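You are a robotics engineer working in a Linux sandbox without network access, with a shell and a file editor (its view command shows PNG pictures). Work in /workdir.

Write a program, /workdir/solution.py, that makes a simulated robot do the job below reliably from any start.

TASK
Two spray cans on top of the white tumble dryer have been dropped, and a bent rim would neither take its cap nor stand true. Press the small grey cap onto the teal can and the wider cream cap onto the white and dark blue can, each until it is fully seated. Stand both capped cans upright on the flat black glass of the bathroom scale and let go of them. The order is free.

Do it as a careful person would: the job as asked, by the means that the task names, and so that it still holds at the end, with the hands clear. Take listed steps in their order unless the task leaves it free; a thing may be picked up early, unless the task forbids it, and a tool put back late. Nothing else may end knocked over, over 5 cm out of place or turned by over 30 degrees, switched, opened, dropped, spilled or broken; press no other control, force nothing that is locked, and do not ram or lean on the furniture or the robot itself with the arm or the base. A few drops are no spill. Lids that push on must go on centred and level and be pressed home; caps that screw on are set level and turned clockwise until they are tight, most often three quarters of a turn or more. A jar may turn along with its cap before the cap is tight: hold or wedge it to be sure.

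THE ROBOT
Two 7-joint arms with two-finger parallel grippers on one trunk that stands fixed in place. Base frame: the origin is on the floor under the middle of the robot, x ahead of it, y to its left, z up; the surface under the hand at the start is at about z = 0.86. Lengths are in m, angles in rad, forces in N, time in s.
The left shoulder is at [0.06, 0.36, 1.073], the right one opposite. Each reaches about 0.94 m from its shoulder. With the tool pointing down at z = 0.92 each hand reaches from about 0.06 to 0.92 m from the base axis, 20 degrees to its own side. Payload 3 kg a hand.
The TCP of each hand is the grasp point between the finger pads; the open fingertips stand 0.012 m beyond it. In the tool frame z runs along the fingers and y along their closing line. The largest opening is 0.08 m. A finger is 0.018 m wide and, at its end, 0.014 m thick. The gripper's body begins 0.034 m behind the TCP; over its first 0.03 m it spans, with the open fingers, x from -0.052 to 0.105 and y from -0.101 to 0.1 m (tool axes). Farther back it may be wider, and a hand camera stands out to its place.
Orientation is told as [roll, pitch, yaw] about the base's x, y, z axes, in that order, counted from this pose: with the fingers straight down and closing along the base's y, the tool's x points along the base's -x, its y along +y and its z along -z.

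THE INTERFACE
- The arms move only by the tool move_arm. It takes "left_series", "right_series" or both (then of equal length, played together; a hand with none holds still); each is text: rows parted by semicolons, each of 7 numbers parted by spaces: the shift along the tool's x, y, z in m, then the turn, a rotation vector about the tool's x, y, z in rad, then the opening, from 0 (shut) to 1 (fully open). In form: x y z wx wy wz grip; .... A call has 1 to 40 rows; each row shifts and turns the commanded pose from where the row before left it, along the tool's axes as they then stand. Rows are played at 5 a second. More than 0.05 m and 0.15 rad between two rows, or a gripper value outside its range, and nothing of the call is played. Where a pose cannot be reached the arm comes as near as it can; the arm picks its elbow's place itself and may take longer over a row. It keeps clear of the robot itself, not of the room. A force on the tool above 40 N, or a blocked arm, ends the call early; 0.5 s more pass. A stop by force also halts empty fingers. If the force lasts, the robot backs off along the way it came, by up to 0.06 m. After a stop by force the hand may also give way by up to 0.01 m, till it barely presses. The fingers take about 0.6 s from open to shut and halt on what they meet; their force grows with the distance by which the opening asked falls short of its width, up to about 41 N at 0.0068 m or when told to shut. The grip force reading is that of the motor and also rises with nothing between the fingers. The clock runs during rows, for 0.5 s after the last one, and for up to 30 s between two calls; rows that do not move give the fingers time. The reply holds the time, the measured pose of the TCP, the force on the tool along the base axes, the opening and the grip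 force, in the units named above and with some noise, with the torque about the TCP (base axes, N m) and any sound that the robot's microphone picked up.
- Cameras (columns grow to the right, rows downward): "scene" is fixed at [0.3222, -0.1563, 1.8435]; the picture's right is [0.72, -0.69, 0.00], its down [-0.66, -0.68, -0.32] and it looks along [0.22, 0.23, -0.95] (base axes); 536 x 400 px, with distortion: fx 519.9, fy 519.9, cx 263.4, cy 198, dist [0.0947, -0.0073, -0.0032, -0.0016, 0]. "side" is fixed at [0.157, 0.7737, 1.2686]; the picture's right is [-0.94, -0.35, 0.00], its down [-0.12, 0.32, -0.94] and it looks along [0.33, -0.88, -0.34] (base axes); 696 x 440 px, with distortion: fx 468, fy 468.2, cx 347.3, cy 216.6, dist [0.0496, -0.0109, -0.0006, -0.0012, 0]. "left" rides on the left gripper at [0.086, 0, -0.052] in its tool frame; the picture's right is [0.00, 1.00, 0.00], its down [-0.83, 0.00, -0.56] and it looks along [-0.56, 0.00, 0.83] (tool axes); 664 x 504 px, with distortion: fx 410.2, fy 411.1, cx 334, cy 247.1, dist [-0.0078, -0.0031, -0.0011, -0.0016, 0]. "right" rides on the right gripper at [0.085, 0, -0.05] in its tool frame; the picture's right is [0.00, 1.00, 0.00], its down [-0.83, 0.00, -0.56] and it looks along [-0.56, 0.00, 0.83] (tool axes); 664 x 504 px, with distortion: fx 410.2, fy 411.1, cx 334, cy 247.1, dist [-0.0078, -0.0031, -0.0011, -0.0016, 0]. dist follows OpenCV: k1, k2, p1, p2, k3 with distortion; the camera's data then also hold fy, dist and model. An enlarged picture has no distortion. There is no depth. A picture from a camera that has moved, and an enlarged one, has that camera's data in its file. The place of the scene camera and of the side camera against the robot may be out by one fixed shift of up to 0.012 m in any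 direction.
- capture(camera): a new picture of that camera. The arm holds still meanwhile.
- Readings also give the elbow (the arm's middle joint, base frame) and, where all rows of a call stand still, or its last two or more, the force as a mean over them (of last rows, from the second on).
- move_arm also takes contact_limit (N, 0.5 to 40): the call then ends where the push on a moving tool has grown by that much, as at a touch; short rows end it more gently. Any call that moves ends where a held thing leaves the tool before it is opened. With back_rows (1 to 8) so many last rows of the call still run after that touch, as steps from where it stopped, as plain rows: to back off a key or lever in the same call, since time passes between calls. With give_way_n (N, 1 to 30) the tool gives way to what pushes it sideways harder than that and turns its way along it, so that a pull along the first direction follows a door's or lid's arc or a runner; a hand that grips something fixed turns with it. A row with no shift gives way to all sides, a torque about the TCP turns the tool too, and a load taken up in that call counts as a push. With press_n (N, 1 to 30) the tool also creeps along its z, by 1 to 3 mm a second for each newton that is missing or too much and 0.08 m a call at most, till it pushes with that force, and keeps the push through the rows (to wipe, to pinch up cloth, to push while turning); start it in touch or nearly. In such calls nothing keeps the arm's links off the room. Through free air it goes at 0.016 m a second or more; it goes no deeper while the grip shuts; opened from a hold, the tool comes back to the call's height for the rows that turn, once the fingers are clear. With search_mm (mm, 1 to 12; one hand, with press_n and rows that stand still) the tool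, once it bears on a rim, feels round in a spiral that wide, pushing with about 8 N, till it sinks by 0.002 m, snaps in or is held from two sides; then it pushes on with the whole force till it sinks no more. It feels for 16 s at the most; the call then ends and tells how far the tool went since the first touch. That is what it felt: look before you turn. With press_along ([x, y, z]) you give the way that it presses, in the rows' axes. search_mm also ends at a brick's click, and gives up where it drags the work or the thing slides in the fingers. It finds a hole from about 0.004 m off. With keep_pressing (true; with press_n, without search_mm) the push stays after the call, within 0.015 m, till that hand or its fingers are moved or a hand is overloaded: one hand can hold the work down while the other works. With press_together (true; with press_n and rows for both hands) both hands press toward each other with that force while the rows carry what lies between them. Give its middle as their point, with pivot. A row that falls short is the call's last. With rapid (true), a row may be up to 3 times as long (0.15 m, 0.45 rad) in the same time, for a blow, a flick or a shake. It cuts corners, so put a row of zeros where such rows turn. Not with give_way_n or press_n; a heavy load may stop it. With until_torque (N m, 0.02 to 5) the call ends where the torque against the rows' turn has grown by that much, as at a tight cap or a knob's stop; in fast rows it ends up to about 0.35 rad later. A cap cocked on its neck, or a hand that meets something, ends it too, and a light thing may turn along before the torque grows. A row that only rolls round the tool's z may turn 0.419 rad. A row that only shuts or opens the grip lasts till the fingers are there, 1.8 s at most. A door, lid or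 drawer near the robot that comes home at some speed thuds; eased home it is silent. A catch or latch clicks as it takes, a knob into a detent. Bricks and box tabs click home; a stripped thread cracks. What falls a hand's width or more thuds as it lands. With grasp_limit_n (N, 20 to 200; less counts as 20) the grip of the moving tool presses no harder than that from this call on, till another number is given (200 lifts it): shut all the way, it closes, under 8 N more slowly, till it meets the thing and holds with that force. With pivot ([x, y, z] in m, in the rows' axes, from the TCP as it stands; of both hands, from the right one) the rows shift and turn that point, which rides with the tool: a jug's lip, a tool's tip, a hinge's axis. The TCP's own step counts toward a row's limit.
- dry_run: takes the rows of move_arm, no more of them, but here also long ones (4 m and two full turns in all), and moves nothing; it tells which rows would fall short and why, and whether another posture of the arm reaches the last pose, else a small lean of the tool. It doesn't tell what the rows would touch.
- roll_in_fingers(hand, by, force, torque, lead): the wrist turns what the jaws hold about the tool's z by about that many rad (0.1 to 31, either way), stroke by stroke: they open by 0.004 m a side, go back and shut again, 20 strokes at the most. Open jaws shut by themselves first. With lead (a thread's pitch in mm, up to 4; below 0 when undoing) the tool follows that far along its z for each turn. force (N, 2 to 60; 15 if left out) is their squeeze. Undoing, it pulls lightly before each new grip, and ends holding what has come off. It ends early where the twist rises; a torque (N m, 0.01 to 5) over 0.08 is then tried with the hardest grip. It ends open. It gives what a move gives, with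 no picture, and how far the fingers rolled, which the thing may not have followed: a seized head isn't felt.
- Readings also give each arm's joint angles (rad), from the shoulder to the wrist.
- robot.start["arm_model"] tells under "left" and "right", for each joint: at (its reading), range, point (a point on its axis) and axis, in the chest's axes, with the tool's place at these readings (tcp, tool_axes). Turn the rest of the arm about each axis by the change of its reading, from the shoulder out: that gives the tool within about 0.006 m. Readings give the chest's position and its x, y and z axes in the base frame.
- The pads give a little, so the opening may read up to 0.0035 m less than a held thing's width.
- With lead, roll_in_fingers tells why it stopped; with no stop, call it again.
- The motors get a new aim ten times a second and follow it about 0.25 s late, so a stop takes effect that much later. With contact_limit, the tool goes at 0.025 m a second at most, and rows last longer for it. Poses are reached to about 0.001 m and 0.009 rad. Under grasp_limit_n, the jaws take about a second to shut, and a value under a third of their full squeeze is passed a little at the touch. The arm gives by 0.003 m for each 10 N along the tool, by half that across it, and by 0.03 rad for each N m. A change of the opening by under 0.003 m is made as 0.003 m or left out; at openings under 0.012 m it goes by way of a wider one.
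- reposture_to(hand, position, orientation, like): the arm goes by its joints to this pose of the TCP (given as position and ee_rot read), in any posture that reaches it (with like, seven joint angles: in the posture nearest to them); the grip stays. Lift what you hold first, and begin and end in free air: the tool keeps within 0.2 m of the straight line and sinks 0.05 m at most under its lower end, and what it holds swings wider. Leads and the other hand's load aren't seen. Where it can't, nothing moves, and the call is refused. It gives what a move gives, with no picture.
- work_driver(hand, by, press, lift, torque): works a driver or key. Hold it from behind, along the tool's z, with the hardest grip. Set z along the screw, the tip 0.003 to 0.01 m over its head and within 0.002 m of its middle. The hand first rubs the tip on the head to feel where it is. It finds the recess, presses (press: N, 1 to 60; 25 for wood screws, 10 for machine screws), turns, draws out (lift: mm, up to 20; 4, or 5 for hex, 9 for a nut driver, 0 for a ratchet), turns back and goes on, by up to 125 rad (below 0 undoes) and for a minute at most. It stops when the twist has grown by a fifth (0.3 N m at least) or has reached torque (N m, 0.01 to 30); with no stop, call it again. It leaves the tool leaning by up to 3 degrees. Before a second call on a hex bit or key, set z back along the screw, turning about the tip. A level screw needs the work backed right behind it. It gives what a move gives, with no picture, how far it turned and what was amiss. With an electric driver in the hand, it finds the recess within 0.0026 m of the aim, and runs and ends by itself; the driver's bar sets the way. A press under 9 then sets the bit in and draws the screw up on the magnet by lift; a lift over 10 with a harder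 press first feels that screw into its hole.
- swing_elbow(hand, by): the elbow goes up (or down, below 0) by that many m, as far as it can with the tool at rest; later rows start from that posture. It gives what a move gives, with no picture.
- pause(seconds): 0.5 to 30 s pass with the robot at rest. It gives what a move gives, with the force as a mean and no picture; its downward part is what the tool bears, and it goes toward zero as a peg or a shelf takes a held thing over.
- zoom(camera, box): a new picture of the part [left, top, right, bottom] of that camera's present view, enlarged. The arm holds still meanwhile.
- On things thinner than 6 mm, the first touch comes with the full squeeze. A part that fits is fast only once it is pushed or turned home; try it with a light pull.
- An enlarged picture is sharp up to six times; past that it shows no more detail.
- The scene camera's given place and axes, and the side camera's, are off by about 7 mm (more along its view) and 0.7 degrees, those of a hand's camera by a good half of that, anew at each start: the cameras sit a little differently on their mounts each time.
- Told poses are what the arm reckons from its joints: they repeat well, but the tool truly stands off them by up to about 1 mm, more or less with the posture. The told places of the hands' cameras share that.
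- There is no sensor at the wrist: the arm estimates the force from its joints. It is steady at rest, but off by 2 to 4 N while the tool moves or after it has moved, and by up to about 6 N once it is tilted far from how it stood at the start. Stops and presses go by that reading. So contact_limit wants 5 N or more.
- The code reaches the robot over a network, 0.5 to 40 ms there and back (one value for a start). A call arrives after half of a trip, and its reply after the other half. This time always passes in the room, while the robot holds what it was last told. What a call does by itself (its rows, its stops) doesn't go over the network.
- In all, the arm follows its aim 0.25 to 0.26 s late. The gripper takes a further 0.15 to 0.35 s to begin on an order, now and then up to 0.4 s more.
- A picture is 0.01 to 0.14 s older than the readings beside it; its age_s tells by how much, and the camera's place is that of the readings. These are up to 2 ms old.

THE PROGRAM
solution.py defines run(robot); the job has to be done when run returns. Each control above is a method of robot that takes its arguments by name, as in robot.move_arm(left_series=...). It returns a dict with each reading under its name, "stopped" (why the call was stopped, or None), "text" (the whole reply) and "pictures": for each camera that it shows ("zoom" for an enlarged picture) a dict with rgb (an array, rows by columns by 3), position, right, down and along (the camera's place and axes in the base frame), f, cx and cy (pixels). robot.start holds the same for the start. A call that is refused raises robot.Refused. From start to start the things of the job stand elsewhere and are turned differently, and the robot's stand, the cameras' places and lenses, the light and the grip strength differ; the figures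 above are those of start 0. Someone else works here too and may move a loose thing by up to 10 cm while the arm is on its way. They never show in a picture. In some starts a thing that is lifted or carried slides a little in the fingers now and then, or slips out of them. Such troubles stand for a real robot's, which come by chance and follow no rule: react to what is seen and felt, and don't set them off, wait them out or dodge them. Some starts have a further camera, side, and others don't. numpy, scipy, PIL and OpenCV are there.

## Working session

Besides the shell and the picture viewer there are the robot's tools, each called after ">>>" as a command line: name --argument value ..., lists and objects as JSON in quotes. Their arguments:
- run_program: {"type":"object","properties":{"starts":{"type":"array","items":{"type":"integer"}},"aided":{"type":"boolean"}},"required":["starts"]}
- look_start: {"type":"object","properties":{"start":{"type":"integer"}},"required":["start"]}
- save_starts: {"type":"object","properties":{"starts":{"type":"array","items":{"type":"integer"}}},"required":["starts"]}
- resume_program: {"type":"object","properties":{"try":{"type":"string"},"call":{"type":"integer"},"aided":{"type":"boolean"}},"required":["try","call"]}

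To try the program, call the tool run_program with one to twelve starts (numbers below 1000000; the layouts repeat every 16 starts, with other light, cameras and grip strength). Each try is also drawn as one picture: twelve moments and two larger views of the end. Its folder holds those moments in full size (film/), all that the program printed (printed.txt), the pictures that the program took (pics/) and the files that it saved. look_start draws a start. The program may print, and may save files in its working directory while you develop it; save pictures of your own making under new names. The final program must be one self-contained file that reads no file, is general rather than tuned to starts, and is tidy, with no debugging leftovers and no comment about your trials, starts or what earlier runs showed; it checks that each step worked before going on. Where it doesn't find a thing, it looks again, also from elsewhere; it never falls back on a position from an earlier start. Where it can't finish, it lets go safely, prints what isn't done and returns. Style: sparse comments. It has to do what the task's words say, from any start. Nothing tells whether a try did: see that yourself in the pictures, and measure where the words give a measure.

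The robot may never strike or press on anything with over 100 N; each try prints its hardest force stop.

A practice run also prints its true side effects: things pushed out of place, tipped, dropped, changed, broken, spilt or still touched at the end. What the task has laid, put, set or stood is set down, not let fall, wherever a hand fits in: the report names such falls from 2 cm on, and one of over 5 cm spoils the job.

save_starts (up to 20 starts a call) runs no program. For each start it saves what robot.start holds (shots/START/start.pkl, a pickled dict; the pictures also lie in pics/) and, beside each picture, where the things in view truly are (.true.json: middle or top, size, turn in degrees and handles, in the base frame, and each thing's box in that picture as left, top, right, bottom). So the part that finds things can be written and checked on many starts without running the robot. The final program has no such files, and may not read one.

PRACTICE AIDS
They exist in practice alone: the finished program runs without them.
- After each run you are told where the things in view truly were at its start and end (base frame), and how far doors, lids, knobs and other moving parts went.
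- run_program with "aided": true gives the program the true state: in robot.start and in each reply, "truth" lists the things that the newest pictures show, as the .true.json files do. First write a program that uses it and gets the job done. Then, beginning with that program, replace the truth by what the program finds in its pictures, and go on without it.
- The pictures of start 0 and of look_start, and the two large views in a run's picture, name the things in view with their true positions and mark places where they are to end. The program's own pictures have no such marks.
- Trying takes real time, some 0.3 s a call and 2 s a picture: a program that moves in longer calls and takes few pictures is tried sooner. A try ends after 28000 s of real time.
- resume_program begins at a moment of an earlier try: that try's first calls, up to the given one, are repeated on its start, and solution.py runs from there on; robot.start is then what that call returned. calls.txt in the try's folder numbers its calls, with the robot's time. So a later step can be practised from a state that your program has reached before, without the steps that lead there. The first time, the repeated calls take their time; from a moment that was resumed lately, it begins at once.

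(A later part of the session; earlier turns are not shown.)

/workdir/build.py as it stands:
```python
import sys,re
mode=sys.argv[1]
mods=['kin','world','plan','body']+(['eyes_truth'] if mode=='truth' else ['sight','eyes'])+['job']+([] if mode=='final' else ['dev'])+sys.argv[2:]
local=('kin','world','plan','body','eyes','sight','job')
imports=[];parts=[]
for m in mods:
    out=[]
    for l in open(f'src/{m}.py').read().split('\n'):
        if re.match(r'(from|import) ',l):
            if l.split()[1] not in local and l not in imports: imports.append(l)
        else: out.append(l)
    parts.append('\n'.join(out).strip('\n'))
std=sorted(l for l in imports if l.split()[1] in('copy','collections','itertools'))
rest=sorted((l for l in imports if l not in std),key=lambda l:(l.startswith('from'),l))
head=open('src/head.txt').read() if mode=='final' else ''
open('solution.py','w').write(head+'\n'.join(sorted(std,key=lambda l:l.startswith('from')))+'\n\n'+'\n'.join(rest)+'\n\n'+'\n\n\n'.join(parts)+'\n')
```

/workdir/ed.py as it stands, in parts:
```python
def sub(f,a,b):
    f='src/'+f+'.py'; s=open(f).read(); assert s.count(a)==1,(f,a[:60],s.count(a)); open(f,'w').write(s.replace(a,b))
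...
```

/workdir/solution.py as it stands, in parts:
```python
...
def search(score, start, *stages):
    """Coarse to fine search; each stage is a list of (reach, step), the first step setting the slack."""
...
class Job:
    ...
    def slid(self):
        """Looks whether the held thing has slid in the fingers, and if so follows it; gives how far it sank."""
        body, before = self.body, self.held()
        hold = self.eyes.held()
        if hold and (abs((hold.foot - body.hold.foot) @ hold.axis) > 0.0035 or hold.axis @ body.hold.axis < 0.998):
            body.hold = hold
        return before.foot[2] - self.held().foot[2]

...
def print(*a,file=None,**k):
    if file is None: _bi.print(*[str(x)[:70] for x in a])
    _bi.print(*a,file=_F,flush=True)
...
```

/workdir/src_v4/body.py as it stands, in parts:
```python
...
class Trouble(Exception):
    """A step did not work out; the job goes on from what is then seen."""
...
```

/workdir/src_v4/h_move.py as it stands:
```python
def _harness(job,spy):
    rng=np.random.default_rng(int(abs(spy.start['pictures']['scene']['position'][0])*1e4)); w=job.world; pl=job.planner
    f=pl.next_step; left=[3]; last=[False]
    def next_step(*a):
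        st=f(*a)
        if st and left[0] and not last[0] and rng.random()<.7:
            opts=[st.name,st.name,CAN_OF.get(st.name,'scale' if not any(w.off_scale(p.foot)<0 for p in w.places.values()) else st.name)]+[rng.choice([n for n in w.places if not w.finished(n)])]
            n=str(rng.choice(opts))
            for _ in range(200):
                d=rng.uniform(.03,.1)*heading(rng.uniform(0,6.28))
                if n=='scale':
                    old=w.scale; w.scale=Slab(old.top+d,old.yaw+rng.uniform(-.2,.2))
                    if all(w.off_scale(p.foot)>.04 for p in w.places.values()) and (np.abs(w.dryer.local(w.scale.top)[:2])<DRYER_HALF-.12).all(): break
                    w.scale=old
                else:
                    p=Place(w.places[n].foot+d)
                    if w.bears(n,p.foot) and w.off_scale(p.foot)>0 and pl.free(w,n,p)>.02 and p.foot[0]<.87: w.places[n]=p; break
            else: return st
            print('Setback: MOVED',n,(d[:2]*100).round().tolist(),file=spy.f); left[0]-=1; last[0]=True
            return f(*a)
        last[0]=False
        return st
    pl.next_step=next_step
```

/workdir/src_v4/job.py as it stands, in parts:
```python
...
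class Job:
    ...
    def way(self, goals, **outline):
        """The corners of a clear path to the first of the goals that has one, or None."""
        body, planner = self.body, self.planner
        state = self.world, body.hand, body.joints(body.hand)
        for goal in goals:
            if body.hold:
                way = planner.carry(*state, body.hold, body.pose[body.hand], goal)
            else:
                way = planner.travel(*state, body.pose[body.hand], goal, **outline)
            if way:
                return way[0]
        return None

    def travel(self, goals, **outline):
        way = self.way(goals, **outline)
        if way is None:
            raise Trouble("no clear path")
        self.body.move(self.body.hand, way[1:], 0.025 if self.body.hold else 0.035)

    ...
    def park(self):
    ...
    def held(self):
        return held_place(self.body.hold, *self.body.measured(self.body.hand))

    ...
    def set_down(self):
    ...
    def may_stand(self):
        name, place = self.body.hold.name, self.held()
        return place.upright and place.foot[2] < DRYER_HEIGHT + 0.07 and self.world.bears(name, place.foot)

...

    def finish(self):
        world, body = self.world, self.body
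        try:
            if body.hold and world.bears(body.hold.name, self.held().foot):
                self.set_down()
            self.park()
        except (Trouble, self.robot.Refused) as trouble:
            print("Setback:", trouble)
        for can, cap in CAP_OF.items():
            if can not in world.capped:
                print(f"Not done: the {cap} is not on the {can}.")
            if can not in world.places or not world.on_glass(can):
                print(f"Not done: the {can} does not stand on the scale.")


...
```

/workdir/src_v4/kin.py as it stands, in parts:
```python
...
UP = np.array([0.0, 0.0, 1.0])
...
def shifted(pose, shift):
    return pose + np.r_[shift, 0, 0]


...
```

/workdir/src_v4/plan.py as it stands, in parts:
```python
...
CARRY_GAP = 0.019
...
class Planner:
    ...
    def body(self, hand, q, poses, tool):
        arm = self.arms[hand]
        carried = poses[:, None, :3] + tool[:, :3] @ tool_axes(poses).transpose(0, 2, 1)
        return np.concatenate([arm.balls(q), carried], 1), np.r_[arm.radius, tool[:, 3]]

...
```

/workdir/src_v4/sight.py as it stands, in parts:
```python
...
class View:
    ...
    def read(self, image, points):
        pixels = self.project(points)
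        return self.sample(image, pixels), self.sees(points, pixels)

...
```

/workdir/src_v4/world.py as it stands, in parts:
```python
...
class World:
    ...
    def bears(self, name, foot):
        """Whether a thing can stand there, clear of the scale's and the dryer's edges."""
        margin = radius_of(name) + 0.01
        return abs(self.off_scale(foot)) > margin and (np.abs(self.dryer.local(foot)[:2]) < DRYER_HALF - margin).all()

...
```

```bash
cd /workdir && cat ed.py && cat src/h_move.py && python - <<'E'
p='src/job.py'; s=open(p).read()
old="""            if body.hold and world.bears(body.hold.name, self.held().foot):
                self.set_down()
            self.park()
"""
new="""            if body.hold:
                if not self.may_stand():
                    self.travel([shifted(self.step.pick, CARRY_GAP * UP)])
                self.set_down()
            self.park()
"""
assert s.count(old)==1
s=s.replace(old,new)
old="""    def finish(self):
        world, body"""
new="""    def finish(self):
        \"\"\"Puts back whatever is still held, parks, and tells what is not done.\"\"\"
        world, body"""
assert s.count(old)==1
s=s.replace(old,new)
open(p,'w').write(s)
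open('src/h_quit.py','w').write('''def _harness(job,spy):
    which=int(abs(spy.start['left_position'][0])*1e4)%2
    job.planner.onward=lambda *a:None
    if which:
        def lower(step,can): raise Trouble('harness: give up with cap')
        job.lower=lower
    else:
        real=job.may_stand; state={'n':0}
        def set_down_fail(real_set=job.set_down):
            state['n']+=1
            if state['n']==1:
                job.may_stand=lambda:False
                raise Trouble('harness: give up with can')
            real_set()
        job.set_down=set_down_fail
''')
E
python build.py dev h_quit
```

```text
def sub(f,a,b):
    f='src/'+f+'.py'; s=open(f).read(); assert s.count(a)==1,(f,a[:60],s.count(a)); open(f,'w').write(s.replace(a,b))
def between(f,a,b,new):
    f='src/'+f+'.py'; s=open(f).read(); assert s.count(a)==1,(f,a[:60],s.count(a)); i=s.index(a); j=s.index(b,i) if b else len(s); open(f,'w').write(s[:i]+new+s[j:])
def _harness(job,spy):
    rng=np.random.default_rng(int(abs(spy.start['pictures']['scene']['position'][0])*1e4)); w=job.world; pl=job.planner
    f=pl.next_step; left=[3]; last=[False]
    def next_step(*a):
        st=f(*a)
        if st and left[0] and not last[0] and rng.random()<.7:
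            opts=[st.name,st.name,CAN_OF.get(st.name,'scale' if not any(w.off_scale(p.foot)<0 for p in w.places.values()) else st.name)]+[rng.choice([n for n in w.places if not w.finished(n)])]
            n=str(rng.choice(opts))
            for _ in range(200):
                d=rng.uniform(.03,.1)*heading(rng.uniform(0,6.28))
                if n=='scale':
                    old=w.scale; w.scale=Slab(old.top+d,old.yaw+rng.uniform(-.2,.2))
                    if all(w.off_scale(p.foot)>.04 for p in w.places.values()) and (np.abs(w.dryer.local(w.scale.top)[:2])<DRYER_HALF-.12).all(): break
                    w.scale=old
                else:
                    p=Place(w.places[n].foot+d)
                    if w.bears(n,p.foot) and w.off_scale(p.foot)>0 and pl.free(w,n,p)>.02 and p.foot[0]<.87: w.places[n]=p; break
            else: return st
            print('Setback: MOVED',n,(d[:2]*100).round().tolist(),file=spy.f); left[0]-=1; last[0]=True
            return f(*a)
        last[0]=False
        return st
    pl.next_step=next_step
```

>>> run_program --starts '[382,383,384,385]' --aided true

```text
start 382: the program ran to its end; ended at 72 s after 29 calls; force stops 0; side effects: none; picture: runs/026_start382/film.png
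truly, at the start (base frame, m): air freshener bottle middle [0.427, 0.009, 0.94], turned 175.0 degrees; bathroom scale pan top [0.492, 0.29, 0.874], turned 90.0 degrees; air freshener can middle [0.713, -0.066, 0.947], turned -10.0 degrees; air freshener nozzle middle [0.427, 0.009, 1.041], slid to -0.0 (shut 0.0, open 0.004); bathroom scale middle [0.51, 0.29, 0.862], turned 90.0 degrees; ironing press lid middle [0.722, -0.55, 1.165], turned to 61.7 degrees (shut 0.0, open 62.0); air freshener cap middle [0.47, -0.07, 0.87], turned 90.0 degrees; lid middle [0.61, 0.06, 0.876], turned 90.0 degrees
truly, at the end (base frame, m): air freshener bottle middle [0.427, 0.009, 0.94], turned 175.0 degrees; bathroom scale pan top [0.492, 0.29, 0.874], turned 90.0 degrees; air freshener can middle [0.713, -0.066, 0.947], turned -10.0 degrees; laundry tongs middle [0.361, -0.374, 0.875], turned 90.0 degrees; ironing press lid middle [0.722, -0.55, 1.165], turned to 61.7 degrees (shut 0.0, open 62.0)
truly, parts that move: air freshener nozzle slides from 0 (shut) to 4 (open) mm: -0 at the start, -0 to -0 on the way, -0 at the end; ironing press lid turns from 0 (shut) to 62 (open) degrees: 61.7 at the start, 61.7 to 61.7 on the way, 61.7 at the end; tumble dryer start button slides from 0 (shut) to 2 (open) mm: -0 at the start, -0 to -0 on the way, -0 at the end; tumble dryer power button slides from 0 (shut) to 2 (open) mm: -0 at the start, -0 to -0 on the way, -0 at the end; tumble dryer program dial turns from 0 (shut) to 315 (open) degrees: -0 at the start, -0 to -0 on the way, -0 at the end; tumble dryer water tank slides from 0 (shut) to 200 (open) mm: 0 at the start, 0 to 0 on the way, 0 at the end
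Setback: harness: give up with cap
Not done: the grey cap is not on the teal can.
Not done: the teal can does not stand on the scale.
Not done: the cream cap is not on the blue can.
Not done: the blue can does not stand on the scale.

start 383: the program ran to its end; ended at 102 s after 59 calls; force stops 0; side effects: none; picture: runs/026_start383/film.png
truly, at the start (base frame, m): air freshener bottle middle [0.529, 0.019, 0.94], turned 179.0 degrees; bathroom scale pan top [0.714, 0.29, 0.874], turned 90.0 degrees; air freshener can middle [0.607, -0.003, 0.947], turned -85.0 degrees; air freshener nozzle middle [0.529, 0.019, 1.041], slid to -0.0 (shut 0.0, open 0.004); air freshener cap middle [0.42, -0.07, 0.87], turned 90.0 degrees; wash booster bottle middle [0.762, -0.129, 1.516], turned -88.0 degrees; bathroom scale middle [0.732, 0.29, 0.862], turned 90.0 degrees; hand wash bottle middle [0.758, -0.023, 1.495], turned -82.0 degrees; ironing press lid middle [0.672, -0.55, 1.165], turned to 61.7 degrees (shut 0.0, open 62.0); laundry tongs middle [0.31, -0.374, 0.875], turned 90.0 degrees
truly, at the end (base frame, m): air freshener bottle middle [0.528, 0.021, 0.94], turned 179.0 degrees; bathroom scale pan top [0.714, 0.29, 0.874], turned 90.0 degrees; air freshener can middle [0.607, -0.003, 0.947], turned -85.0 degrees; ironing press lid middle [0.672, -0.55, 1.165], turned to 61.7 degrees (shut 0.0, open 62.0); laundry tongs middle [0.31, -0.374, 0.875], turned 90.0 degrees; linen napkin middle [0.596, -0.546, 0.971], its own corners [[0.711, -0.675, 0.971], [0.72, -0.441, 0.972], [0.498, -0.426, 0.971], [0.488, -0.661, 0.972]], 100% lying open
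truly, parts that move: air freshener nozzle slides from 0 (shut) to 4 (open) mm: -0 at the start, -0 to -0 on the way, -0 at the end; ironing press lid turns from 0 (shut) to 62 (open) degrees: 61.7 at the start, 61.7 to 61.7 on the way, 61.7 at the end; tumble dryer start button slides from 0 (shut) to 2 (open) mm: -0 at the start, -0 to -0 on the way, -0 at the end; tumble dryer power button slides from 0 (shut) to 2 (open) mm: -0 at the start, -0 to -0 on the way, -0 at the end; tumble dryer program dial turns from 0 (shut) to 315 (open) degrees: -0 at the start, -0 to -0 on the way, -0 at the end; tumble dryer water tank slides from 0 (shut) to 200 (open) mm: 0 at the start, 0 to 0 on the way, 0 at the end
Setback: harness: give up with can
Not done: the teal can does not stand on the scale.
Not done: the cream cap is not on the blue can.
Not done: the blue can does not stand on the scale.

start 384: the program ran to its end; ended at 75 s after 29 calls; force stops 0; side effects: none; picture: runs/026_start384/film.png
truly, at the start (base frame, m): air freshener bottle middle [0.508, -0.017, 0.94], turned 97.0 degrees; bathroom scale pan top [0.526, 0.24, 0.874], turned 90.0 degrees; air freshener can middle [0.761, -0.134, 0.947], turned -110.0 degrees; air freshener nozzle middle [0.508, -0.017, 1.041], slid to -0.0 (shut 0.0, open 0.004); air freshener cap middle [0.42, -0.12, 0.87], turned 90.0 degrees; bathroom scale middle [0.544, 0.24, 0.862], turned 90.0 degrees; lid middle [0.644, 0.01, 0.876], turned 90.0 degrees; laundry tongs middle [0.311, -0.424, 0.875], turned 90.0 degrees
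truly, at the end (base frame, m): air freshener bottle middle [0.508, -0.017, 0.94], turned 97.0 degrees; bathroom scale pan top [0.526, 0.24, 0.874], turned 90.0 degrees; air freshener can middle [0.761, -0.134, 0.947], turned -110.0 degrees; ironing press lid middle [0.672, -0.6, 1.165], turned to 61.7 degrees (shut 0.0, open 62.0); laundry tongs middle [0.311, -0.424, 0.875], turned 90.0 degrees
truly, parts that move: air freshener nozzle slides from 0 (shut) to 4 (open) mm: -0 at the start, -0 to -0 on the way, -0 at the end; ironing press lid turns from 0 (shut) to 62 (open) degrees: 61.7 at the start, 61.7 to 61.7 on the way, 61.7 at the end; tumble dryer power button slides from 0 (shut) to 2 (open) mm: -0 at the start, -0 to -0 on the way, -0 at the end; tumble dryer program dial turns from 0 (shut) to 315 (open) degrees: -0 at the start, -0 to -0 on the way, -0 at the end; tumble dryer start button slides from 0 (shut) to 2 (open) mm: -0 at the start, -0 to -0 on the way, -0 at the end; tumble dryer water tank slides from 0 (shut) to 200 (open) mm: 0 at the start, 0 to 0 on the way, 0 at the end
Setback: harness: give up with cap
Not done: the grey cap is not on the teal can.
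Not done: the teal can does not stand on the scale.
Not done: the cream cap is not on the blue can.
Not done: the blue can does not stand on the scale.

start 385: the program ran to its end; ended at 76 s after 29 calls; force stops 0; side effects: none; picture: runs/026_start385/film.png
truly, at the start (base frame, m): air freshener bottle middle [0.588, -0.058, 0.94], turned 83.0 degrees; bathroom scale pan top [0.587, 0.24, 0.874], turned 90.0 degrees; air freshener can middle [0.681, -0.111, 0.947], turned 58.0 degrees; air freshener nozzle middle [0.588, -0.058, 1.041], slid to -0.0 (shut 0.0, open 0.004); air freshener cap middle [0.52, -0.12, 0.87], turned 90.0 degrees; bathroom scale middle [0.605, 0.24, 0.862], turned 90.0 degrees; lid middle [0.705, 0.01, 0.876], turned 90.0 degrees; laundry tongs middle [0.41, -0.424, 0.875], turned 90.0 degrees
truly, at the end (base frame, m): air freshener bottle middle [0.588, -0.058, 0.94], turned 83.0 degrees; bathroom scale pan top [0.587, 0.24, 0.874], turned 90.0 degrees; air freshener can middle [0.681, -0.111, 0.947], turned 58.0 degrees; laundry tongs middle [0.41, -0.424, 0.875], turned 90.0 degrees
truly, parts that move: air freshener nozzle slides from 0 (shut) to 4 (open) mm: -0 at the start, -0 to -0 on the way, -0 at the end; tumble dryer start button slides from 0 (shut) to 2 (open) mm: -0 at the start, -0 to -0 on the way, -0 at the end; tumble dryer power button slides from 0 (shut) to 2 (open) mm: -0 at the start, -0 to -0 on the way, -0 at the end; tumble dryer program dial turns from 0 (shut) to 315 (open) degrees: -0 at the start, -0 to -0 on the way, -0 at the end; tumble dryer water tank slides from 0 (shut) to 200 (open) mm: 0 at the start, 0 to 0 on the way, 0 at the end
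Setback: harness: give up with cap
Not done: the grey cap is not on the teal can.
Not done: the teal can does not stand on the scale.
Not done: the cream cap is not on the blue can.
Not done: the blue can does not stand on the scale.
```

```bash
cd /workdir && for s in 382 383 384 385; do tail -13 runs/026_start$s/trace.txt | head -8 | cut -c1-200; echo; done; python build.py final && wc -l solution.py && python - <<'E'
import ast,re
src=open('solution.py').read(); t=ast.parse(src)
defs=[n.name for n in ast.walk(t) if isinstance(n,(ast.FunctionDef,ast.ClassDef))]
for n in t.body:
    if isinstance(n,ast.Assign):
        defs+=[x.id for tg in n.targets for x in ast.walk(tg) if isinstance(x,ast.Name)]
print('unused:',[d for d in defs if len(re.findall(r'\b'+d+r'\b',src))<2])
top=[n.name for n in t.body if isinstance(n,(ast.FunctionDef,ast.ClassDef))]
print('dups:',{d for d in top if top.count(d)>1})
attrs=set(re.findall(r'self\.(\w+)',src)); print('attr once:',[a for a in attrs if len(re.findall(r'\.'+a+r'\b',src))<2])
for f in ast.walk(t):
    if isinstance(f,ast.FunctionDef):
        names=[x for x in ast.walk(f) if isinstance(x,ast.Name)]
        st={x.id for x in names if isinstance(x.ctx,ast.Store)}|{a.arg for a in f.args.args}
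        ld={x.id for x in names if isinstance(x.ctx,ast.Load)}
        u=st-ld-{'_','self'}
        if u: print(f.name,u)
print([l for l in src.split('\n') if re.search(r'open\(|truth|pickle|print\(',l)])
print(max(map(len,src.split('\n'))))
E
head -20 solution.py
```

```text
21 _run_module_as_main/_run_code/recover/wait r 44.0 [0.3296, -0.4002, 1.3001] [0.0, -0.35, 0.85] F [-0.7, 1.5, -0.3] g 0.0801 0.1 
22 recover/park/move l 50.1 [0.3311, 0.5605, 1.2993] [0.0, -0.35, -0.86] F [0.8, -3.5, -0.4] g 0.0343 27.5 
    SURVEY ('missing', [], [0.508, 0.29, 0.874], ['teal can [0.427, 0.009, 0.95] e[-0.5, -0.0, 9.5] t0', 'blue can [0.712, -0.064, 0.948] e[-0.7, 2.4, 0.5] t0', 'cream cap [0.606, 0.058, 0.876] e[-3.9
25 finish/travel/move l 59.0 [0.4689, -0.0698, 0.8936] [0.0, 0.44, -1.87] F [-1.2, -2.3, 2.3] g 0.0343 28.0 
26 finish/set_down/feel l 62.8 [0.4694, -0.0698, 0.8743] [0.0, 0.44, -1.87] F [-2.3, -0.9, 1.3] g 0.0343 27.5 ['stopped in row 17 (left hand): the force on the tool changed by as much as was asked; th
27 finish/set_down/let_go/fingers l 64.1 [0.4694, -0.0698, 0.8743] [0.0, 0.44, -1.87] F [-2.3, -1.0, 1.1] g 0.0623 0.0 
28 finish/set_down/let_go/rise/move l 65.8 [0.4692, -0.0692, 0.9295] [0.0, 0.44, -1.87] F [-2.1, -4.5, -2.0] g 0.0623 0.0 
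29 finish/park/move l 71.7 [0.3337, 0.5614, 1.2993] [0.0, -0.35, -0.85] F [0.2, -3.3, -1.5] g 0.0623 0.1 

    CHECK None
Setback: harness: give up with can
53 _run_module_as_main/_run_code/recover/wait r 85.0 [0.3297, -0.4003, 1.2989] [0.0, -0.35, 0.85] F [-0.3, -1.1, 2.2] g 0.0616 0.0 
    HELD ('teal can [0.652, 0.372, 0.992] e[-0.7, -0.1, 9.1] t0', 'd', [0.0, 0.0, 0.0], 'tip', 0.0)
55 finish/travel/move l 90.0 [0.5276, 0.0201, 1.057] [-0.0, -0.27, -0.64] F [1.3, 0.9, -2.2] g 0.0378 30.1 
56 finish/set_down_fail/set_down/feel l 93.8 [0.5282, 0.0205, 1.0382] [0.0, -0.26, -0.65] F [1.2, 0.2, 0.7] g 0.0378 29.8 ['stopped in row 17 (left hand): the force on the tool changed by as much as w
57 finish/set_down_fail/set_down/let_go/fingers l 95.2 [0.5281, 0.0206, 1.0383] [0.0, -0.26, -0.65] F [1.1, 0.2, 1.5] g 0.0778 0.0 
58 set_down_fail/set_down/let_go/rise/move l 96.9 [0.528, 0.0209, 1.0935] [0.0, -0.26, -0.65] F [1.3, -0.3, 0.0] g 0.0778 0.1 

21 _run_module_as_main/_run_code/recover/wait r 47.1 [0.7616, -0.1337, 1.096] [0.0, 0.61, 2.42] F [0.5, 1.3, -0.2] g 0.0502 45.0 
22 recover/park/move r 53.2 [0.3306, -0.4018, 1.3001] [-0.0, -0.35, 0.86] F [0.7, -1.4, -0.1] g 0.0502 45.2 
    SURVEY ('missing', [], [0.545, 0.244, 0.874], ['teal can [0.51, -0.016, 0.95] e[2.0, 1.0, 9.5] t0', 'blue can [0.764, -0.131, 0.948] e[2.8, 3.1, 0.5] t0', 'grey cap [0.423, -0.118, 0.87] e[2.8, 2.
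25 finish/travel/move r 62.0 [0.6451, 0.0096, 0.9047] [0.0, 0.61, 1.36] F [-0.4, 1.2, 0.5] g 0.0502 44.9 
26 finish/set_down/feel r 65.9 [0.6455, 0.0115, 0.8864] [0.0, 0.61, 1.37] F [0.0, 1.6, 0.2] g 0.0502 45.2 ['stopped in row 17 (right hand): the force on the tool changed by as much as was asked; the']
27 finish/set_down/let_go/fingers r 66.8 [0.6447, 0.0107, 0.8865] [0.0, 0.61, 1.37] F [-0.2, 2.2, -0.2] g 0.08 0.1 
28 finish/set_down/let_go/rise/move r 68.5 [0.6447, 0.0111, 0.9415] [0.0, 0.61, 1.37] F [-1.5, 2.8, -0.3] g 0.08 0.0 
29 finish/park/move r 74.6 [0.3284, -0.399, 1.3005] [0.0, -0.35, 0.84] F [2.0, -0.8, 0.4] g 0.08 0.0 

21 _run_module_as_main/_run_code/recover/wait r 46.2 [0.3302, -0.4001, 1.2998] [0.0, -0.35, 0.85] F [0.4, -0.5, -0.5] g 0.0799 0.1 
22 recover/park/move l 53.1 [0.3277, 0.5585, 1.301] [0.0, -0.34, -0.85] F [-1.8, -0.1, -1.5] g 0.0326 42.4 
    SURVEY ('missing', [], [0.603, 0.244, 0.874], ['teal can [0.591, -0.055, 0.95] e[3.3, 3.3, 9.5] t0', 'blue can [0.682, -0.108, 0.948] e[1.0, 3.3, 0.5] t0', 'cream cap [0.706, 0.012, 0.876] e[1.2, 
25 finish/travel/move l 62.6 [0.5258, -0.1182, 0.8977] [0.0, 0.26, -1.6] F [0.0, -2.5, 1.9] g 0.0326 41.4 
26 finish/set_down/feel l 66.5 [0.5233, -0.1172, 0.8755] [-0.0, 0.26, -1.6] F [-1.1, -1.1, 2.2] g 0.0326 41.3 ['stopped in row 17 (left hand): the force on the tool changed by as much as was asked; th
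27 finish/set_down/let_go/fingers l 67.7 [0.5233, -0.1171, 0.8755] [-0.0, 0.26, -1.6] F [-1.2, -0.9, 1.9] g 0.0615 0.1 
28 finish/set_down/let_go/rise/move l 69.3 [0.5226, -0.1169, 0.9301] [0.0, 0.27, -1.6] F [-0.8, -2.2, 0.2] g 0.0615 0.0 
29 finish/park/move l 75.6 [0.3304, 0.5609, 1.2982] [-0.01, -0.35, -0.85] F [-1.6, -2.1, 0.4] g 0.0615 0.1 

1732 solution.py
unused: []
dups: set()
attr once: ['find_room', 'recover', 'look_over', 'cap', 'finish', 'hand_ways', 'along', 'approach', 'lower', 'advance', 'find_ridges', 'choices', 'begin', 'shunned', 'enlarged', 'ways', 'shift', 'take', 'studied']
shift {'world'}
['                print("Setback:", trouble)', '            print("Setback:", trouble)', '                print(f"Not done: the {cap} is not on the {can}.")', '                print(f"Not done: the {can} does not stand on the scale.")']
135
"""Presses the two caps onto their spray cans and stands both cans on the bathroom scale.

The hand cameras find the dryer, the scale, the cans and the caps by their outlines and tints. A planner picks the
hand, the grip and a clear path for each step. Each step is checked by sight, feel or sound; after a setback the
robot looks everything over and goes on from what it then sees.
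"""
import copy
from collections import namedtuple

import cv2
import numpy as np
from scipy.spatial.transform import Rotation as Rot

UP = np.array([0.0, 0.0, 1.0])
DOWN_TOOL = np.diag([-1.0, 1.0, -1.0])
HANDS = ("right", "left")


def unit(v):
    return v / (np.linalg.norm(v, axis=-1, keepdims=True) + 1e-12)
```

```bash
cd /workdir && python - <<'E'
from ed import sub
sub('job','''        world, body, hand, name = self.world, self.body, step.hand, step.name
        sunk = self.slid()''','''        body, hand, name = self.body, step.hand, step.name
        sunk = self.slid()''')
E
python build.py final && python -c "import solution" && md5sum solution.py && cp solution.py final_b.py
```

```text
ee2997581b66b3cffd41a08a14c01e46  solution.py
```

>>> run_program --starts '[1012,1013,1014,1015,1016,1017,1018,1019,1020,1021,1022,1023]' --aided false

```text
start 1012: the program ran to its end; ended at 165 s after 103 calls; force stops 0; side effects: none; picture: runs/027_start1012/film.png
truly, at the start (base frame, m): air freshener bottle middle [0.633, -0.048, 0.94], turned -23.0 degrees; bathroom scale pan top [0.593, 0.24, 0.874], turned 90.0 degrees; air freshener can middle [0.778, -0.119, 0.947], turned 37.0 degrees; air freshener nozzle middle [0.633, -0.048, 1.041], slid to -0.0 (shut 0.0, open 0.004); air freshener cap middle [0.52, -0.12, 0.87], turned 90.0 degrees; ironing press lid middle [0.772, -0.6, 1.165], turned to 61.7 degrees (shut 0.0, open 62.0); bathroom scale middle [0.611, 0.24, 0.862], turned 90.0 degrees; lid middle [0.711, 0.01, 0.876], turned 90.0 degrees; laundry tongs middle [0.41, -0.424, 0.875], turned 90.0 degrees
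truly, at the end (base frame, m): air freshener bottle middle [0.541, 0.163, 0.964], turned -25.0 degrees; bathroom scale pan top [0.593, 0.24, 0.874], turned 90.0 degrees; air freshener can middle [0.651, 0.163, 0.971], turned 46.0 degrees; laundry tongs middle [0.41, -0.424, 0.875], turned 90.0 degrees
truly, parts that move: air freshener nozzle slides from 0 (shut) to 4 (open) mm: -0 at the start, -0 to -0 on the way, -0 at the end; ironing press lid turns from 0 (shut) to 62 (open) degrees: 61.7 at the start, 61.7 to 61.7 on the way, 61.7 at the end; tumble dryer start button slides from 0 (shut) to 2 (open) mm: -0 at the start, -0 to -0 on the way, -0 at the end; tumble dryer power button slides from 0 (shut) to 2 (open) mm: -0 at the start, -0 to -0 on the way, -0 at the end; tumble dryer program dial turns from 0 (shut) to 315 (open) degrees: -0 at the start, -0 to -0 on the way, -0 at the end; tumble dryer water tank slides from 0 (shut) to 200 (open) mm: 0 at the start, 0 to 0 on the way, 0 at the end

start 1013: the program ran to its end; ended at 184 s after 107 calls; force stops 0; side effects: none; picture: runs/027_start1013/film.png
truly, at the start (base frame, m): air freshener bottle middle [0.489, 0.133, 0.94], turned 104.0 degrees; bathroom scale pan top [0.758, 0.24, 0.874], turned 90.0 degrees; air freshener can middle [0.761, -0.141, 0.947], turned 77.0 degrees; air freshener nozzle middle [0.489, 0.133, 1.041], slid to -0.0 (shut 0.0, open 0.004); air freshener cap middle [0.47, -0.12, 0.87], turned 90.0 degrees; softener bottle middle [0.807, 0.13, 1.526], turned -96.0 degrees; white vinegar bottle middle [0.811, 0.03, 1.526], turned -96.0 degrees; laundry tongs middle [0.361, -0.424, 0.875], turned 90.0 degrees
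truly, at the end (base frame, m): air freshener bottle middle [0.696, 0.324, 0.964], turned 113.0 degrees; bathroom scale pan top [0.758, 0.24, 0.874], turned 90.0 degrees; air freshener can middle [0.698, 0.163, 0.971], turned 84.0 degrees; laundry tongs middle [0.361, -0.424, 0.875], turned 90.0 degrees
truly, parts that move: air freshener nozzle slides from 0 (shut) to 4 (open) mm: -0 at the start, -0 to -0 on the way, -0 at the end; tumble dryer start button slides from 0 (shut) to 2 (open) mm: -0 at the start, -0 to -0 on the way, -0 at the end; tumble dryer power button slides from 0 (shut) to 2 (open) mm: -0 at the start, -0 to -0 on the way, -0 at the end; tumble dryer program dial turns from 0 (shut) to 315 (open) degrees: -0 at the start, -0 to -0 on the way, -0 at the end; tumble dryer water tank slides from 0 (shut) to 200 (open) mm: 0 at the start, 0 to 0 on the way, 0 at the end

start 1014: the program ran to its end; ended at 186 s after 108 calls; force stops 1, the hardest at 40 N; side effects: none; picture: runs/027_start1014/film.png
truly, at the start (base frame, m): air freshener bottle middle [0.564, -0.139, 0.94], turned -87.0 degrees; bathroom scale pan top [0.649, 0.24, 0.874], turned 90.0 degrees; air freshener can middle [0.844, -0.096, 0.947], turned 122.0 degrees; air freshener nozzle middle [0.564, -0.139, 1.041], slid to -0.0 (shut 0.0, open 0.004); bathroom scale middle [0.667, 0.24, 0.862], turned 90.0 degrees; lid middle [0.767, 0.01, 0.876], turned 90.0 degrees; air freshener cap middle [0.47, -0.12, 0.87], turned 90.0 degrees; laundry tongs middle [0.36, -0.424, 0.875], turned 90.0 degrees; ironing press lid middle [0.722, -0.6, 1.165], turned to 61.7 degrees (shut 0.0, open 62.0); wash booster bottle middle [0.812, -0.179, 1.516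], turned -88.0 degrees
truly, at the end (base frame, m): air freshener bottle middle [0.591, 0.16, 0.964], turned -81.0 degrees; bathroom scale pan top [0.649, 0.24, 0.874], turned 90.0 degrees; air freshener can middle [0.698, 0.159, 0.971], turned 128.0 degrees; laundry tongs middle [0.36, -0.424, 0.875], turned 90.0 degrees
truly, parts that move: air freshener nozzle slides from 0 (shut) to 4 (open) mm: -0 at the start, -0 to -0 on the way, -0 at the end; ironing press lid turns from 0 (shut) to 62 (open) degrees: 61.7 at the start, 61.7 to 61.7 on the way, 61.7 at the end; tumble dryer power button slides from 0 (shut) to 2 (open) mm: -0 at the start, -0 to -0 on the way, -0 at the end; tumble dryer water tank slides from 0 (shut) to 200 (open) mm: 0 at the start, 0 to 0 on the way, 0 at the end; tumble dryer start button slides from 0 (shut) to 2 (open) mm: -0 at the start, -0 to -0 on the way, -0 at the end; tumble dryer program dial turns from 0 (shut) to 315 (open) degrees: -0 at the start, -0 to -0 on the way, -0 at the end
Setback: stopped in row 3 (right hand): the force on the tool passed its limit at 40 N (the readings are from after the stop); the commanded pose is now the measured one

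start 1015: the program ran to its end; ended at 154 s after 101 calls; force stops 0; side effects: none; picture: runs/027_start1015/film.png
truly, at the start (base frame, m): air freshener bottle middle [0.561, 0.068, 0.94], turned 16.0 degrees; bathroom scale pan top [0.658, 0.29, 0.874], turned 90.0 degrees; air freshener can middle [0.587, -0.043, 0.947], turned -166.0 degrees; air freshener nozzle middle [0.561, 0.068, 1.041], slid to -0.0 (shut 0.0, open 0.004); ironing press lid middle [0.722, -0.55, 1.165], turned to 61.7 degrees (shut 0.0, open 62.0); bathroom scale middle [0.676, 0.29, 0.862], turned 90.0 degrees; air freshener cap middle [0.47, -0.07, 0.87], turned 90.0 degrees; tumble dryer program dial middle [0.336, 0.165, 0.776], turned to -0.0 degrees (shut 0.0, open 315.0); tumble dryer water tank middle [0.418, 0.349, 0.768], slid to 0.0 (shut 0.0, open 0.2); white vinegar bottle middle [0.811, 0.08, 1.526], turned -96.0 degrees; linen napkin middle [0.646, -0.546, 0.971], its own corners [[0.761, -0.674, 0.971], [0.77, -0.441, 0.972], [0.548, -0.426, 0.971], [0.538, -0.661, 0.972]], 100% lying open
truly, at the end (base frame, m): air freshener bottle middle [0.601, 0.212, 0.964], turned 16.0 degrees; bathroom scale pan top [0.658, 0.29, 0.874], turned 90.0 degrees; air freshener can middle [0.713, 0.213, 0.971], turned -141.0 degrees; laundry tongs middle [0.361, -0.374, 0.875], turned 90.0 degrees; ironing press lid middle [0.722, -0.55, 1.165], turned to 61.7 degrees (shut 0.0, open 62.0)
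truly, parts that move: air freshener nozzle slides from 0 (shut) to 4 (open) mm: -0 at the start, -0 to -0 on the way, -0 at the end; ironing press lid turns from 0 (shut) to 62 (open) degrees: 61.7 at the start, 61.7 to 61.7 on the way, 61.7 at the end; tumble dryer program dial turns from 0 (shut) to 315 (open) degrees: -0 at the start, -0 to -0 on the way, -0 at the end; tumble dryer water tank slides from 0 (shut) to 200 (open) mm: 0 at the start, 0 to 0 on the way, 0 at the end; tumble dryer power button slides from 0 (shut) to 2 (open) mm: -0 at the start, -0 to -0 on the way, -0 at the end; tumble dryer start button slides from 0 (shut) to 2 (open) mm: -0 at the start, -0 to -0 on the way, -0 at the end

start 1016: the program ran to its end; ended at 166 s after 101 calls; force stops 0; side effects: none; picture: runs/027_start1016/film.png
truly, at the start (base frame, m): air freshener bottle middle [0.42, 0.128, 0.94], turned 155.0 degrees; bathroom scale pan top [0.612, 0.282, 0.874], turned 90.0 degrees; air freshener can middle [0.598, -0.105, 0.947], turned 111.0 degrees; air freshener nozzle middle [0.42, 0.128, 1.041], slid to -0.0 (shut 0.0, open 0.004); air freshener cap middle [0.47, -0.12, 0.87], turned 90.0 degrees; softener bottle middle [0.805, 0.221, 1.526], turned -98.0 degrees; softener bottle middle [0.807, 0.13, 1.526], turned -96.0 degrees; bathroom scale middle [0.63, 0.282, 0.862], turned 90.0 degrees
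truly, at the end (base frame, m): air freshener bottle middle [0.556, 0.202, 0.964], turned 170.0 degrees; bathroom scale pan top [0.612, 0.282, 0.874], turned 90.0 degrees; air freshener can middle [0.665, 0.202, 0.971], turned 122.0 degrees; laundry tongs middle [0.361, -0.424, 0.875], turned 90.0 degrees
truly, parts that move: air freshener nozzle slides from 0 (shut) to 4 (open) mm: -0 at the start, -0 to -0 on the way, -0 at the end; tumble dryer program dial turns from 0 (shut) to 315 (open) degrees: -0 at the start, -0 to -0 on the way, -0 at the end; tumble dryer water tank slides from 0 (shut) to 200 (open) mm: 0 at the start, 0 to 0 on the way, 0 at the end; tumble dryer power button slides from 0 (shut) to 2 (open) mm: -0 at the start, -0 to -0 on the way, -0 at the end; tumble dryer start button slides from 0 (shut) to 2 (open) mm: -0 at the start, -0 to -0 on the way, -0 at the end

start 1017: the program ran to its end; ended at 192 s after 119 calls; force stops 0; side effects: none; picture: runs/027_start1017/film.png
truly, at the start (base frame, m): air freshener bottle middle [0.529, -0.118, 0.94], turned 63.0 degrees; bathroom scale pan top [0.524, 0.24, 0.874], turned 90.0 degrees; air freshener can middle [0.518, 0.034, 0.947], turned 110.0 degrees; air freshener nozzle middle [0.529, -0.118, 1.041], slid to -0.0 (shut 0.0, open 0.004); bathroom scale middle [0.542, 0.24, 0.862], turned 90.0 degrees; lid middle [0.642, 0.01, 0.876], turned 90.0 degrees; ironing press lid middle [0.672, -0.6, 1.165], turned to 61.7 degrees (shut 0.0, open 62.0); air freshener cap middle [0.42, -0.12, 0.87], turned 90.0 degrees
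truly, at the end (base frame, m): air freshener bottle middle [0.468, 0.166, 0.964], turned 73.0 degrees; bathroom scale pan top [0.524, 0.24, 0.874], turned 90.0 degrees; air freshener can middle [0.578, 0.167, 0.971], turned 101.0 degrees; ironing press lid middle [0.672, -0.6, 1.165], turned to 61.7 degrees (shut 0.0, open 62.0); laundry tongs middle [0.311, -0.424, 0.875], turned 90.0 degrees
truly, parts that move: air freshener nozzle slides from 0 (shut) to 4 (open) mm: -0 at the start, -0 to -0 on the way, -0 at the end; ironing press lid turns from 0 (shut) to 62 (open) degrees: 61.7 at the start, 61.7 to 61.7 on the way, 61.7 at the end; tumble dryer start button slides from 0 (shut) to 2 (open) mm: -0 at the start, -0 to -0 on the way, -0 at the end; tumble dryer power button slides from 0 (shut) to 2 (open) mm: -0 at the start, -0 to -0 on the way, -0 at the end; tumble dryer program dial turns from 0 (shut) to 315 (open) degrees: -0 at the start, -0 to -0 on the way, -0 at the end; tumble dryer water tank slides from 0 (shut) to 200 (open) mm: 0 at the start, 0 to 0 on the way, 0 at the end
Setback: the blue can slid in the fingers

start 1018: the program ran to its end; ended at 208 s after 134 calls; force stops 0; side effects: none; picture: runs/027_start1018/film.png
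truly, at the start (base frame, m): air freshener bottle middle [0.456, 0.129, 0.94], turned 48.0 degrees; bathroom scale pan top [0.562, 0.334, 0.874], turned 90.0 degrees; air freshener can middle [0.799, -0.08, 0.947], turned 5.0 degrees; air freshener nozzle middle [0.456, 0.129, 1.041], slid to -0.0 (shut 0.0, open 0.004); bathroom scale middle [0.58, 0.334, 0.862], turned 90.0 degrees; air freshener cap middle [0.42, -0.07, 0.87], turned 90.0 degrees; lid middle [0.68, 0.104, 0.876], turned 90.0 degrees; hand wash bottle middle [0.758, -0.023, 1.495], turned -82.0 degrees; white vinegar bottle middle [0.761, 0.08, 1.526], turned -96.0 degrees
truly, at the end (base frame, m): air freshener bottle middle [0.502, 0.255, 0.964], turned 50.0 degrees; bathroom scale pan top [0.562, 0.334, 0.874], turned 90.0 degrees; air freshener can middle [0.613, 0.252, 0.971], turned 82.0 degrees; ironing press lid middle [0.672, -0.55, 1.165], turned to 61.7 degrees (shut 0.0, open 62.0); air freshener cap middle [0.502, 0.255, 1.067], turned 91.0 degrees; air freshener nozzle middle [0.502, 0.255, 1.065], slid to -0.0 (shut 0.0, open 0.004); laundry tongs middle [0.31, -0.374, 0.875], turned 90.0 degrees; linen napkin middle [0.596, -0.546, 0.971], its own corners [[0.711, -0.675, 0.971], [0.72, -0.441, 0.972], [0.498, -0.426, 0.971], [0.488, -0.661, 0.972]], 100% lying open
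truly, parts that move: air freshener nozzle slides from 0 (shut) to 4 (open) mm: -0 at the start, -0 to -0 on the way, -0 at the end; ironing press lid turns from 0 (shut) to 62 (open) degrees: 61.7 at the start, 61.7 to 61.7 on the way, 61.7 at the end; tumble dryer program dial turns from 0 (shut) to 315 (open) degrees: -0 at the start, -0 to -0 on the way, -0 at the end; tumble dryer water tank slides from 0 (shut) to 200 (open) mm: 0 at the start, 0 to 0 on the way, 0 at the end; tumble dryer power button slides from 0 (shut) to 2 (open) mm: -0 at the start, -0 to -0 on the way, -0 at the end; tumble dryer start button slides from 0 (shut) to 2 (open) mm: -0 at the start, -0 to -0 on the way, -0 at the end
Setback: the blue can slid in the fingers

start 1019: the program ran to its end; ended at 180 s after 109 calls; force stops 0; side effects: none; picture: runs/027_start1019/film.png
truly, at the start (base frame, m): air freshener bottle middle [0.604, -0.024, 0.94], turned -69.0 degrees; bathroom scale pan top [0.743, 0.29, 0.874], turned 90.0 degrees; air freshener can middle [0.708, -0.005, 0.947], turned 92.0 degrees; air freshener nozzle middle [0.604, -0.024, 1.041], slid to -0.0 (shut 0.0, open 0.004); air freshener cap middle [0.47, -0.07, 0.87], turned 90.0 degrees; bathroom scale middle [0.761, 0.29, 0.862], turned 90.0 degrees; laundry tongs middle [0.36, -0.374, 0.875], turned 90.0 degrees
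truly, at the end (base frame, m): air freshener bottle middle [0.69, 0.374, 0.964], turned -33.0 degrees; bathroom scale pan top [0.743, 0.29, 0.874], turned 90.0 degrees; air freshener can middle [0.691, 0.214, 0.971], turned 108.0 degrees; laundry tongs middle [0.36, -0.374, 0.875], turned 90.0 degrees; ironing press lid middle [0.722, -0.55, 1.165], turned to 61.7 degrees (shut 0.0, open 62.0)
truly, parts that move: air freshener nozzle slides from 0 (shut) to 4 (open) mm: -0 at the start, -0 to -0 on the way, -0 at the end; ironing press lid turns from 0 (shut) to 62 (open) degrees: 61.7 at the start, 61.7 to 61.7 on the way, 61.7 at the end; tumble dryer start button slides from 0 (shut) to 2 (open) mm: -0 at the start, -0 to -0 on the way, -0 at the end; tumble dryer power button slides from 0 (shut) to 2 (open) mm: -0 at the start, -0 to -0 on the way, -0 at the end; tumble dryer program dial turns from 0 (shut) to 315 (open) degrees: -0 at the start, -0 to -0 on the way, -0 at the end; tumble dryer water tank slides from 0 (shut) to 200 (open) mm: 0 at the start, 0 to 0 on the way, 0 at the end

start 1020: the program ran to its end; ended at 159 s after 101 calls; force stops 0; side effects: none; picture: runs/027_start1020/film.png
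truly, at the start (base frame, m): air freshener bottle middle [0.392, -0.041, 0.94], turned 159.0 degrees; bathroom scale pan top [0.612, 0.176, 0.874], turned 90.0 degrees; air freshener can middle [0.5, -0.049, 0.947], turned 148.0 degrees; air freshener nozzle middle [0.392, -0.041, 1.041], slid to -0.0 (shut 0.0, open 0.004); bathroom scale middle [0.63, 0.176, 0.862], turned 90.0 degrees; air freshener cap middle [0.47, -0.12, 0.87], turned 90.0 degrees
truly, at the end (base frame, m): air freshener bottle middle [0.558, 0.093, 0.964], turned 158.0 degrees; bathroom scale pan top [0.612, 0.176, 0.874], turned 90.0 degrees; air freshener can middle [0.667, 0.092, 0.971], turned 152.0 degrees; laundry tongs middle [0.361, -0.424, 0.875], turned 90.0 degrees
truly, parts that move: air freshener nozzle slides from 0 (shut) to 4 (open) mm: -0 at the start, -0 to -0 on the way, -0 at the end; tumble dryer power button slides from 0 (shut) to 2 (open) mm: -0 at the start, -0 to -0 on the way, -0 at the end; tumble dryer start button slides from 0 (shut) to 2 (open) mm: -0 at the start, -0 to -0 on the way, -0 at the end; tumble dryer program dial turns from 0 (shut) to 315 (open) degrees: -0 at the start, -0 to -0 on the way, -0 at the end; tumble dryer water tank slides from 0 (shut) to 200 (open) mm: 0 at the start, 0 to 0 on the way, 0 at the end

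start 1021: the program ran to its end; ended at 189 s after 112 calls; force stops 0; side effects: none; picture: runs/027_start1021/film.png
truly, at the start (base frame, m): air freshener bottle middle [0.486, -0.013, 0.94], turned -76.0 degrees; bathroom scale pan top [0.7, 0.24, 0.874], turned 90.0 degrees; air freshener can middle [0.652, -0.072, 0.947], turned -82.0 degrees; air freshener nozzle middle [0.486, -0.013, 1.041], slid to -0.0 (shut 0.0, open 0.004); air freshener cap middle [0.52, -0.12, 0.87], turned 90.0 degrees; laundry tongs middle [0.411, -0.424, 0.875], turned 90.0 degrees; ironing press lid middle [0.772, -0.6, 1.165], turned to 61.7 degrees (shut 0.0, open 62.0); bathroom scale middle [0.718, 0.24, 0.862], turned 90.0 degrees; linen napkin middle [0.696, -0.596, 0.971], its own corners [[0.811, -0.724, 0.971], [0.82, -0.49, 0.972], [0.598, -0.476, 0.971], [0.588, -0.711, 0.972]], 100% lying open; ironing press middle [0.73, -0.6, 0.945], turned -90.0 degrees
truly, at the end (base frame, m): air freshener bottle middle [0.637, 0.163, 0.964], turned -68.0 degrees; bathroom scale pan top [0.7, 0.24, 0.874], turned 90.0 degrees; air freshener can middle [0.747, 0.166, 0.971], turned -77.0 degrees; laundry tongs middle [0.411, -0.424, 0.875], turned 90.0 degrees
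truly, parts that move: air freshener nozzle slides from 0 (shut) to 4 (open) mm: -0 at the start, -0 to -0 on the way, -0 at the end; ironing press lid turns from 0 (shut) to 62 (open) degrees: 61.7 at the start, 61.7 to 61.7 on the way, 61.7 at the end; tumble dryer power button slides from 0 (shut) to 2 (open) mm: -0 at the start, -0 to -0 on the way, -0 at the end; tumble dryer start button slides from 0 (shut) to 2 (open) mm: -0 at the start, -0 to -0 on the way, -0 at the end; tumble dryer program dial turns from 0 (shut) to 315 (open) degrees: -0 at the start, -0 to -0 on the way, -0 at the end; tumble dryer water tank slides from 0 (shut) to 200 (open) mm: 0 at the start, 0 to 0 on the way, 0 at the end
Setback: no room to take the cream cap

start 1022: the program ran to its end; ended at 177 s after 116 calls; force stops 0; side effects: none; picture: runs/027_start1022/film.png
truly, at the start (base frame, m): air freshener bottle middle [0.427, 0.009, 0.94], turned 175.0 degrees; bathroom scale pan top [0.492, 0.29, 0.874], turned 90.0 degrees; air freshener can middle [0.713, -0.066, 0.947], turned -10.0 degrees; air freshener nozzle middle [0.427, 0.009, 1.041], slid to -0.0 (shut 0.0, open 0.004); air freshener cap middle [0.47, -0.07, 0.87], turned 90.0 degrees; bathroom scale middle [0.51, 0.29, 0.862], turned 90.0 degrees; laundry tongs middle [0.361, -0.374, 0.875], turned 90.0 degrees; lid middle [0.61, 0.06, 0.876], turned 90.0 degrees
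truly, at the end (base frame, m): air freshener bottle middle [0.427, 0.009, 0.94], turned 175.0 degrees; bathroom scale pan top [0.492, 0.29, 0.874], turned 90.0 degrees; air freshener can middle [0.544, 0.209, 0.971], turned -8.0 degrees; laundry tongs middle [0.361, -0.374, 0.875], turned 90.0 degrees; air freshener cap middle [0.426, -0.44, 0.879], turned 170.0 degrees; ironing press lid middle [0.722, -0.55, 1.165], turned to 61.7 degrees (shut 0.0, open 62.0)
truly, parts that move: air freshener nozzle slides from 0 (shut) to 4 (open) mm: -0 at the start, -0 to -0 on the way, -0 at the end; ironing press lid turns from 0 (shut) to 62 (open) degrees: 61.7 at the start, 61.7 to 61.7 on the way, 61.7 at the end; tumble dryer start button slides from 0 (shut) to 2 (open) mm: -0 at the start, -0 to -0 on the way, -0 at the end; tumble dryer power button slides from 0 (shut) to 2 (open) mm: -0 at the start, -0 to -0 on the way, -0 at the end; tumble dryer program dial turns from 0 (shut) to 315 (open) degrees: -0 at the start, -0 to -0 on the way, -0 at the end; tumble dryer water tank slides from 0 (shut) to 200 (open) mm: 0 at the start, 0 to 0 on the way, 0 at the end
Setback: stopped in row 7 (left hand): the held thing left the tool; the commanded pose is now the measured one
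Not done: the grey cap is not on the teal can.
Not done: the teal can does not stand on the scale.

start 1023: the program ran to its end; ended at 173 s after 108 calls; force stops 0; side effects: none; picture: runs/027_start1023/film.png
truly, at the start (base frame, m): air freshener bottle middle [0.529, 0.019, 0.94], turned 179.0 degrees; bathroom scale pan top [0.714, 0.29, 0.874], turned 90.0 degrees; air freshener can middle [0.607, -0.003, 0.947], turned -85.0 degrees; air freshener nozzle middle [0.529, 0.019, 1.041], slid to -0.0 (shut 0.0, open 0.004); air freshener cap middle [0.42, -0.07, 0.87], turned 90.0 degrees; bathroom scale middle [0.732, 0.29, 0.862], turned 90.0 degrees; laundry tongs middle [0.311, -0.374, 0.875], turned 90.0 degrees; white vinegar bottle middle [0.761, 0.08, 1.526], turned -96.0 degrees; ironing press lid middle [0.672, -0.55, 1.165], turned to 61.7 degrees (shut 0.0, open 62.0)
truly, at the end (base frame, m): air freshener bottle middle [0.656, 0.374, 0.964], turned -144.0 degrees; bathroom scale pan top [0.714, 0.29, 0.874], turned 90.0 degrees; air freshener can middle [0.658, 0.212, 0.971], turned -66.0 degrees; ironing press lid middle [0.672, -0.55, 1.165], turned to 61.7 degrees (shut 0.0, open 62.0); laundry tongs middle [0.311, -0.374, 0.875], turned 90.0 degrees; air freshener cap middle [0.656, 0.374, 1.067], turned 84.0 degrees; air freshener nozzle middle [0.656, 0.374, 1.065], slid to -0.0 (shut 0.0, open 0.004); linen napkin middle [0.596, -0.546, 0.971], its own corners [[0.711, -0.674, 0.971], [0.72, -0.441, 0.972], [0.498, -0.426, 0.971], [0.488, -0.661, 0.972]], 100% lying open
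truly, parts that move: air freshener nozzle slides from 0 (shut) to 4 (open) mm: -0 at the start, -0 to -0 on the way, -0 at the end; ironing press lid turns from 0 (shut) to 62 (open) degrees: 61.7 at the start, 61.7 to 61.7 on the way, 61.7 at the end; tumble dryer start button slides from 0 (shut) to 2 (open) mm: -0 at the start, -0 to -0 on the way, -0 at the end; tumble dryer power button slides from 0 (shut) to 2 (open) mm: -0 at the start, -0 to -0 on the way, -0 at the end; tumble dryer program dial turns from 0 (shut) to 315 (open) degrees: -0 at the start, -0 to -0 on the way, -0 at the end; tumble dryer water tank slides from 0 (shut) to 200 (open) mm: 0 at the start, 0 to 0 on the way, 0 at the end
```

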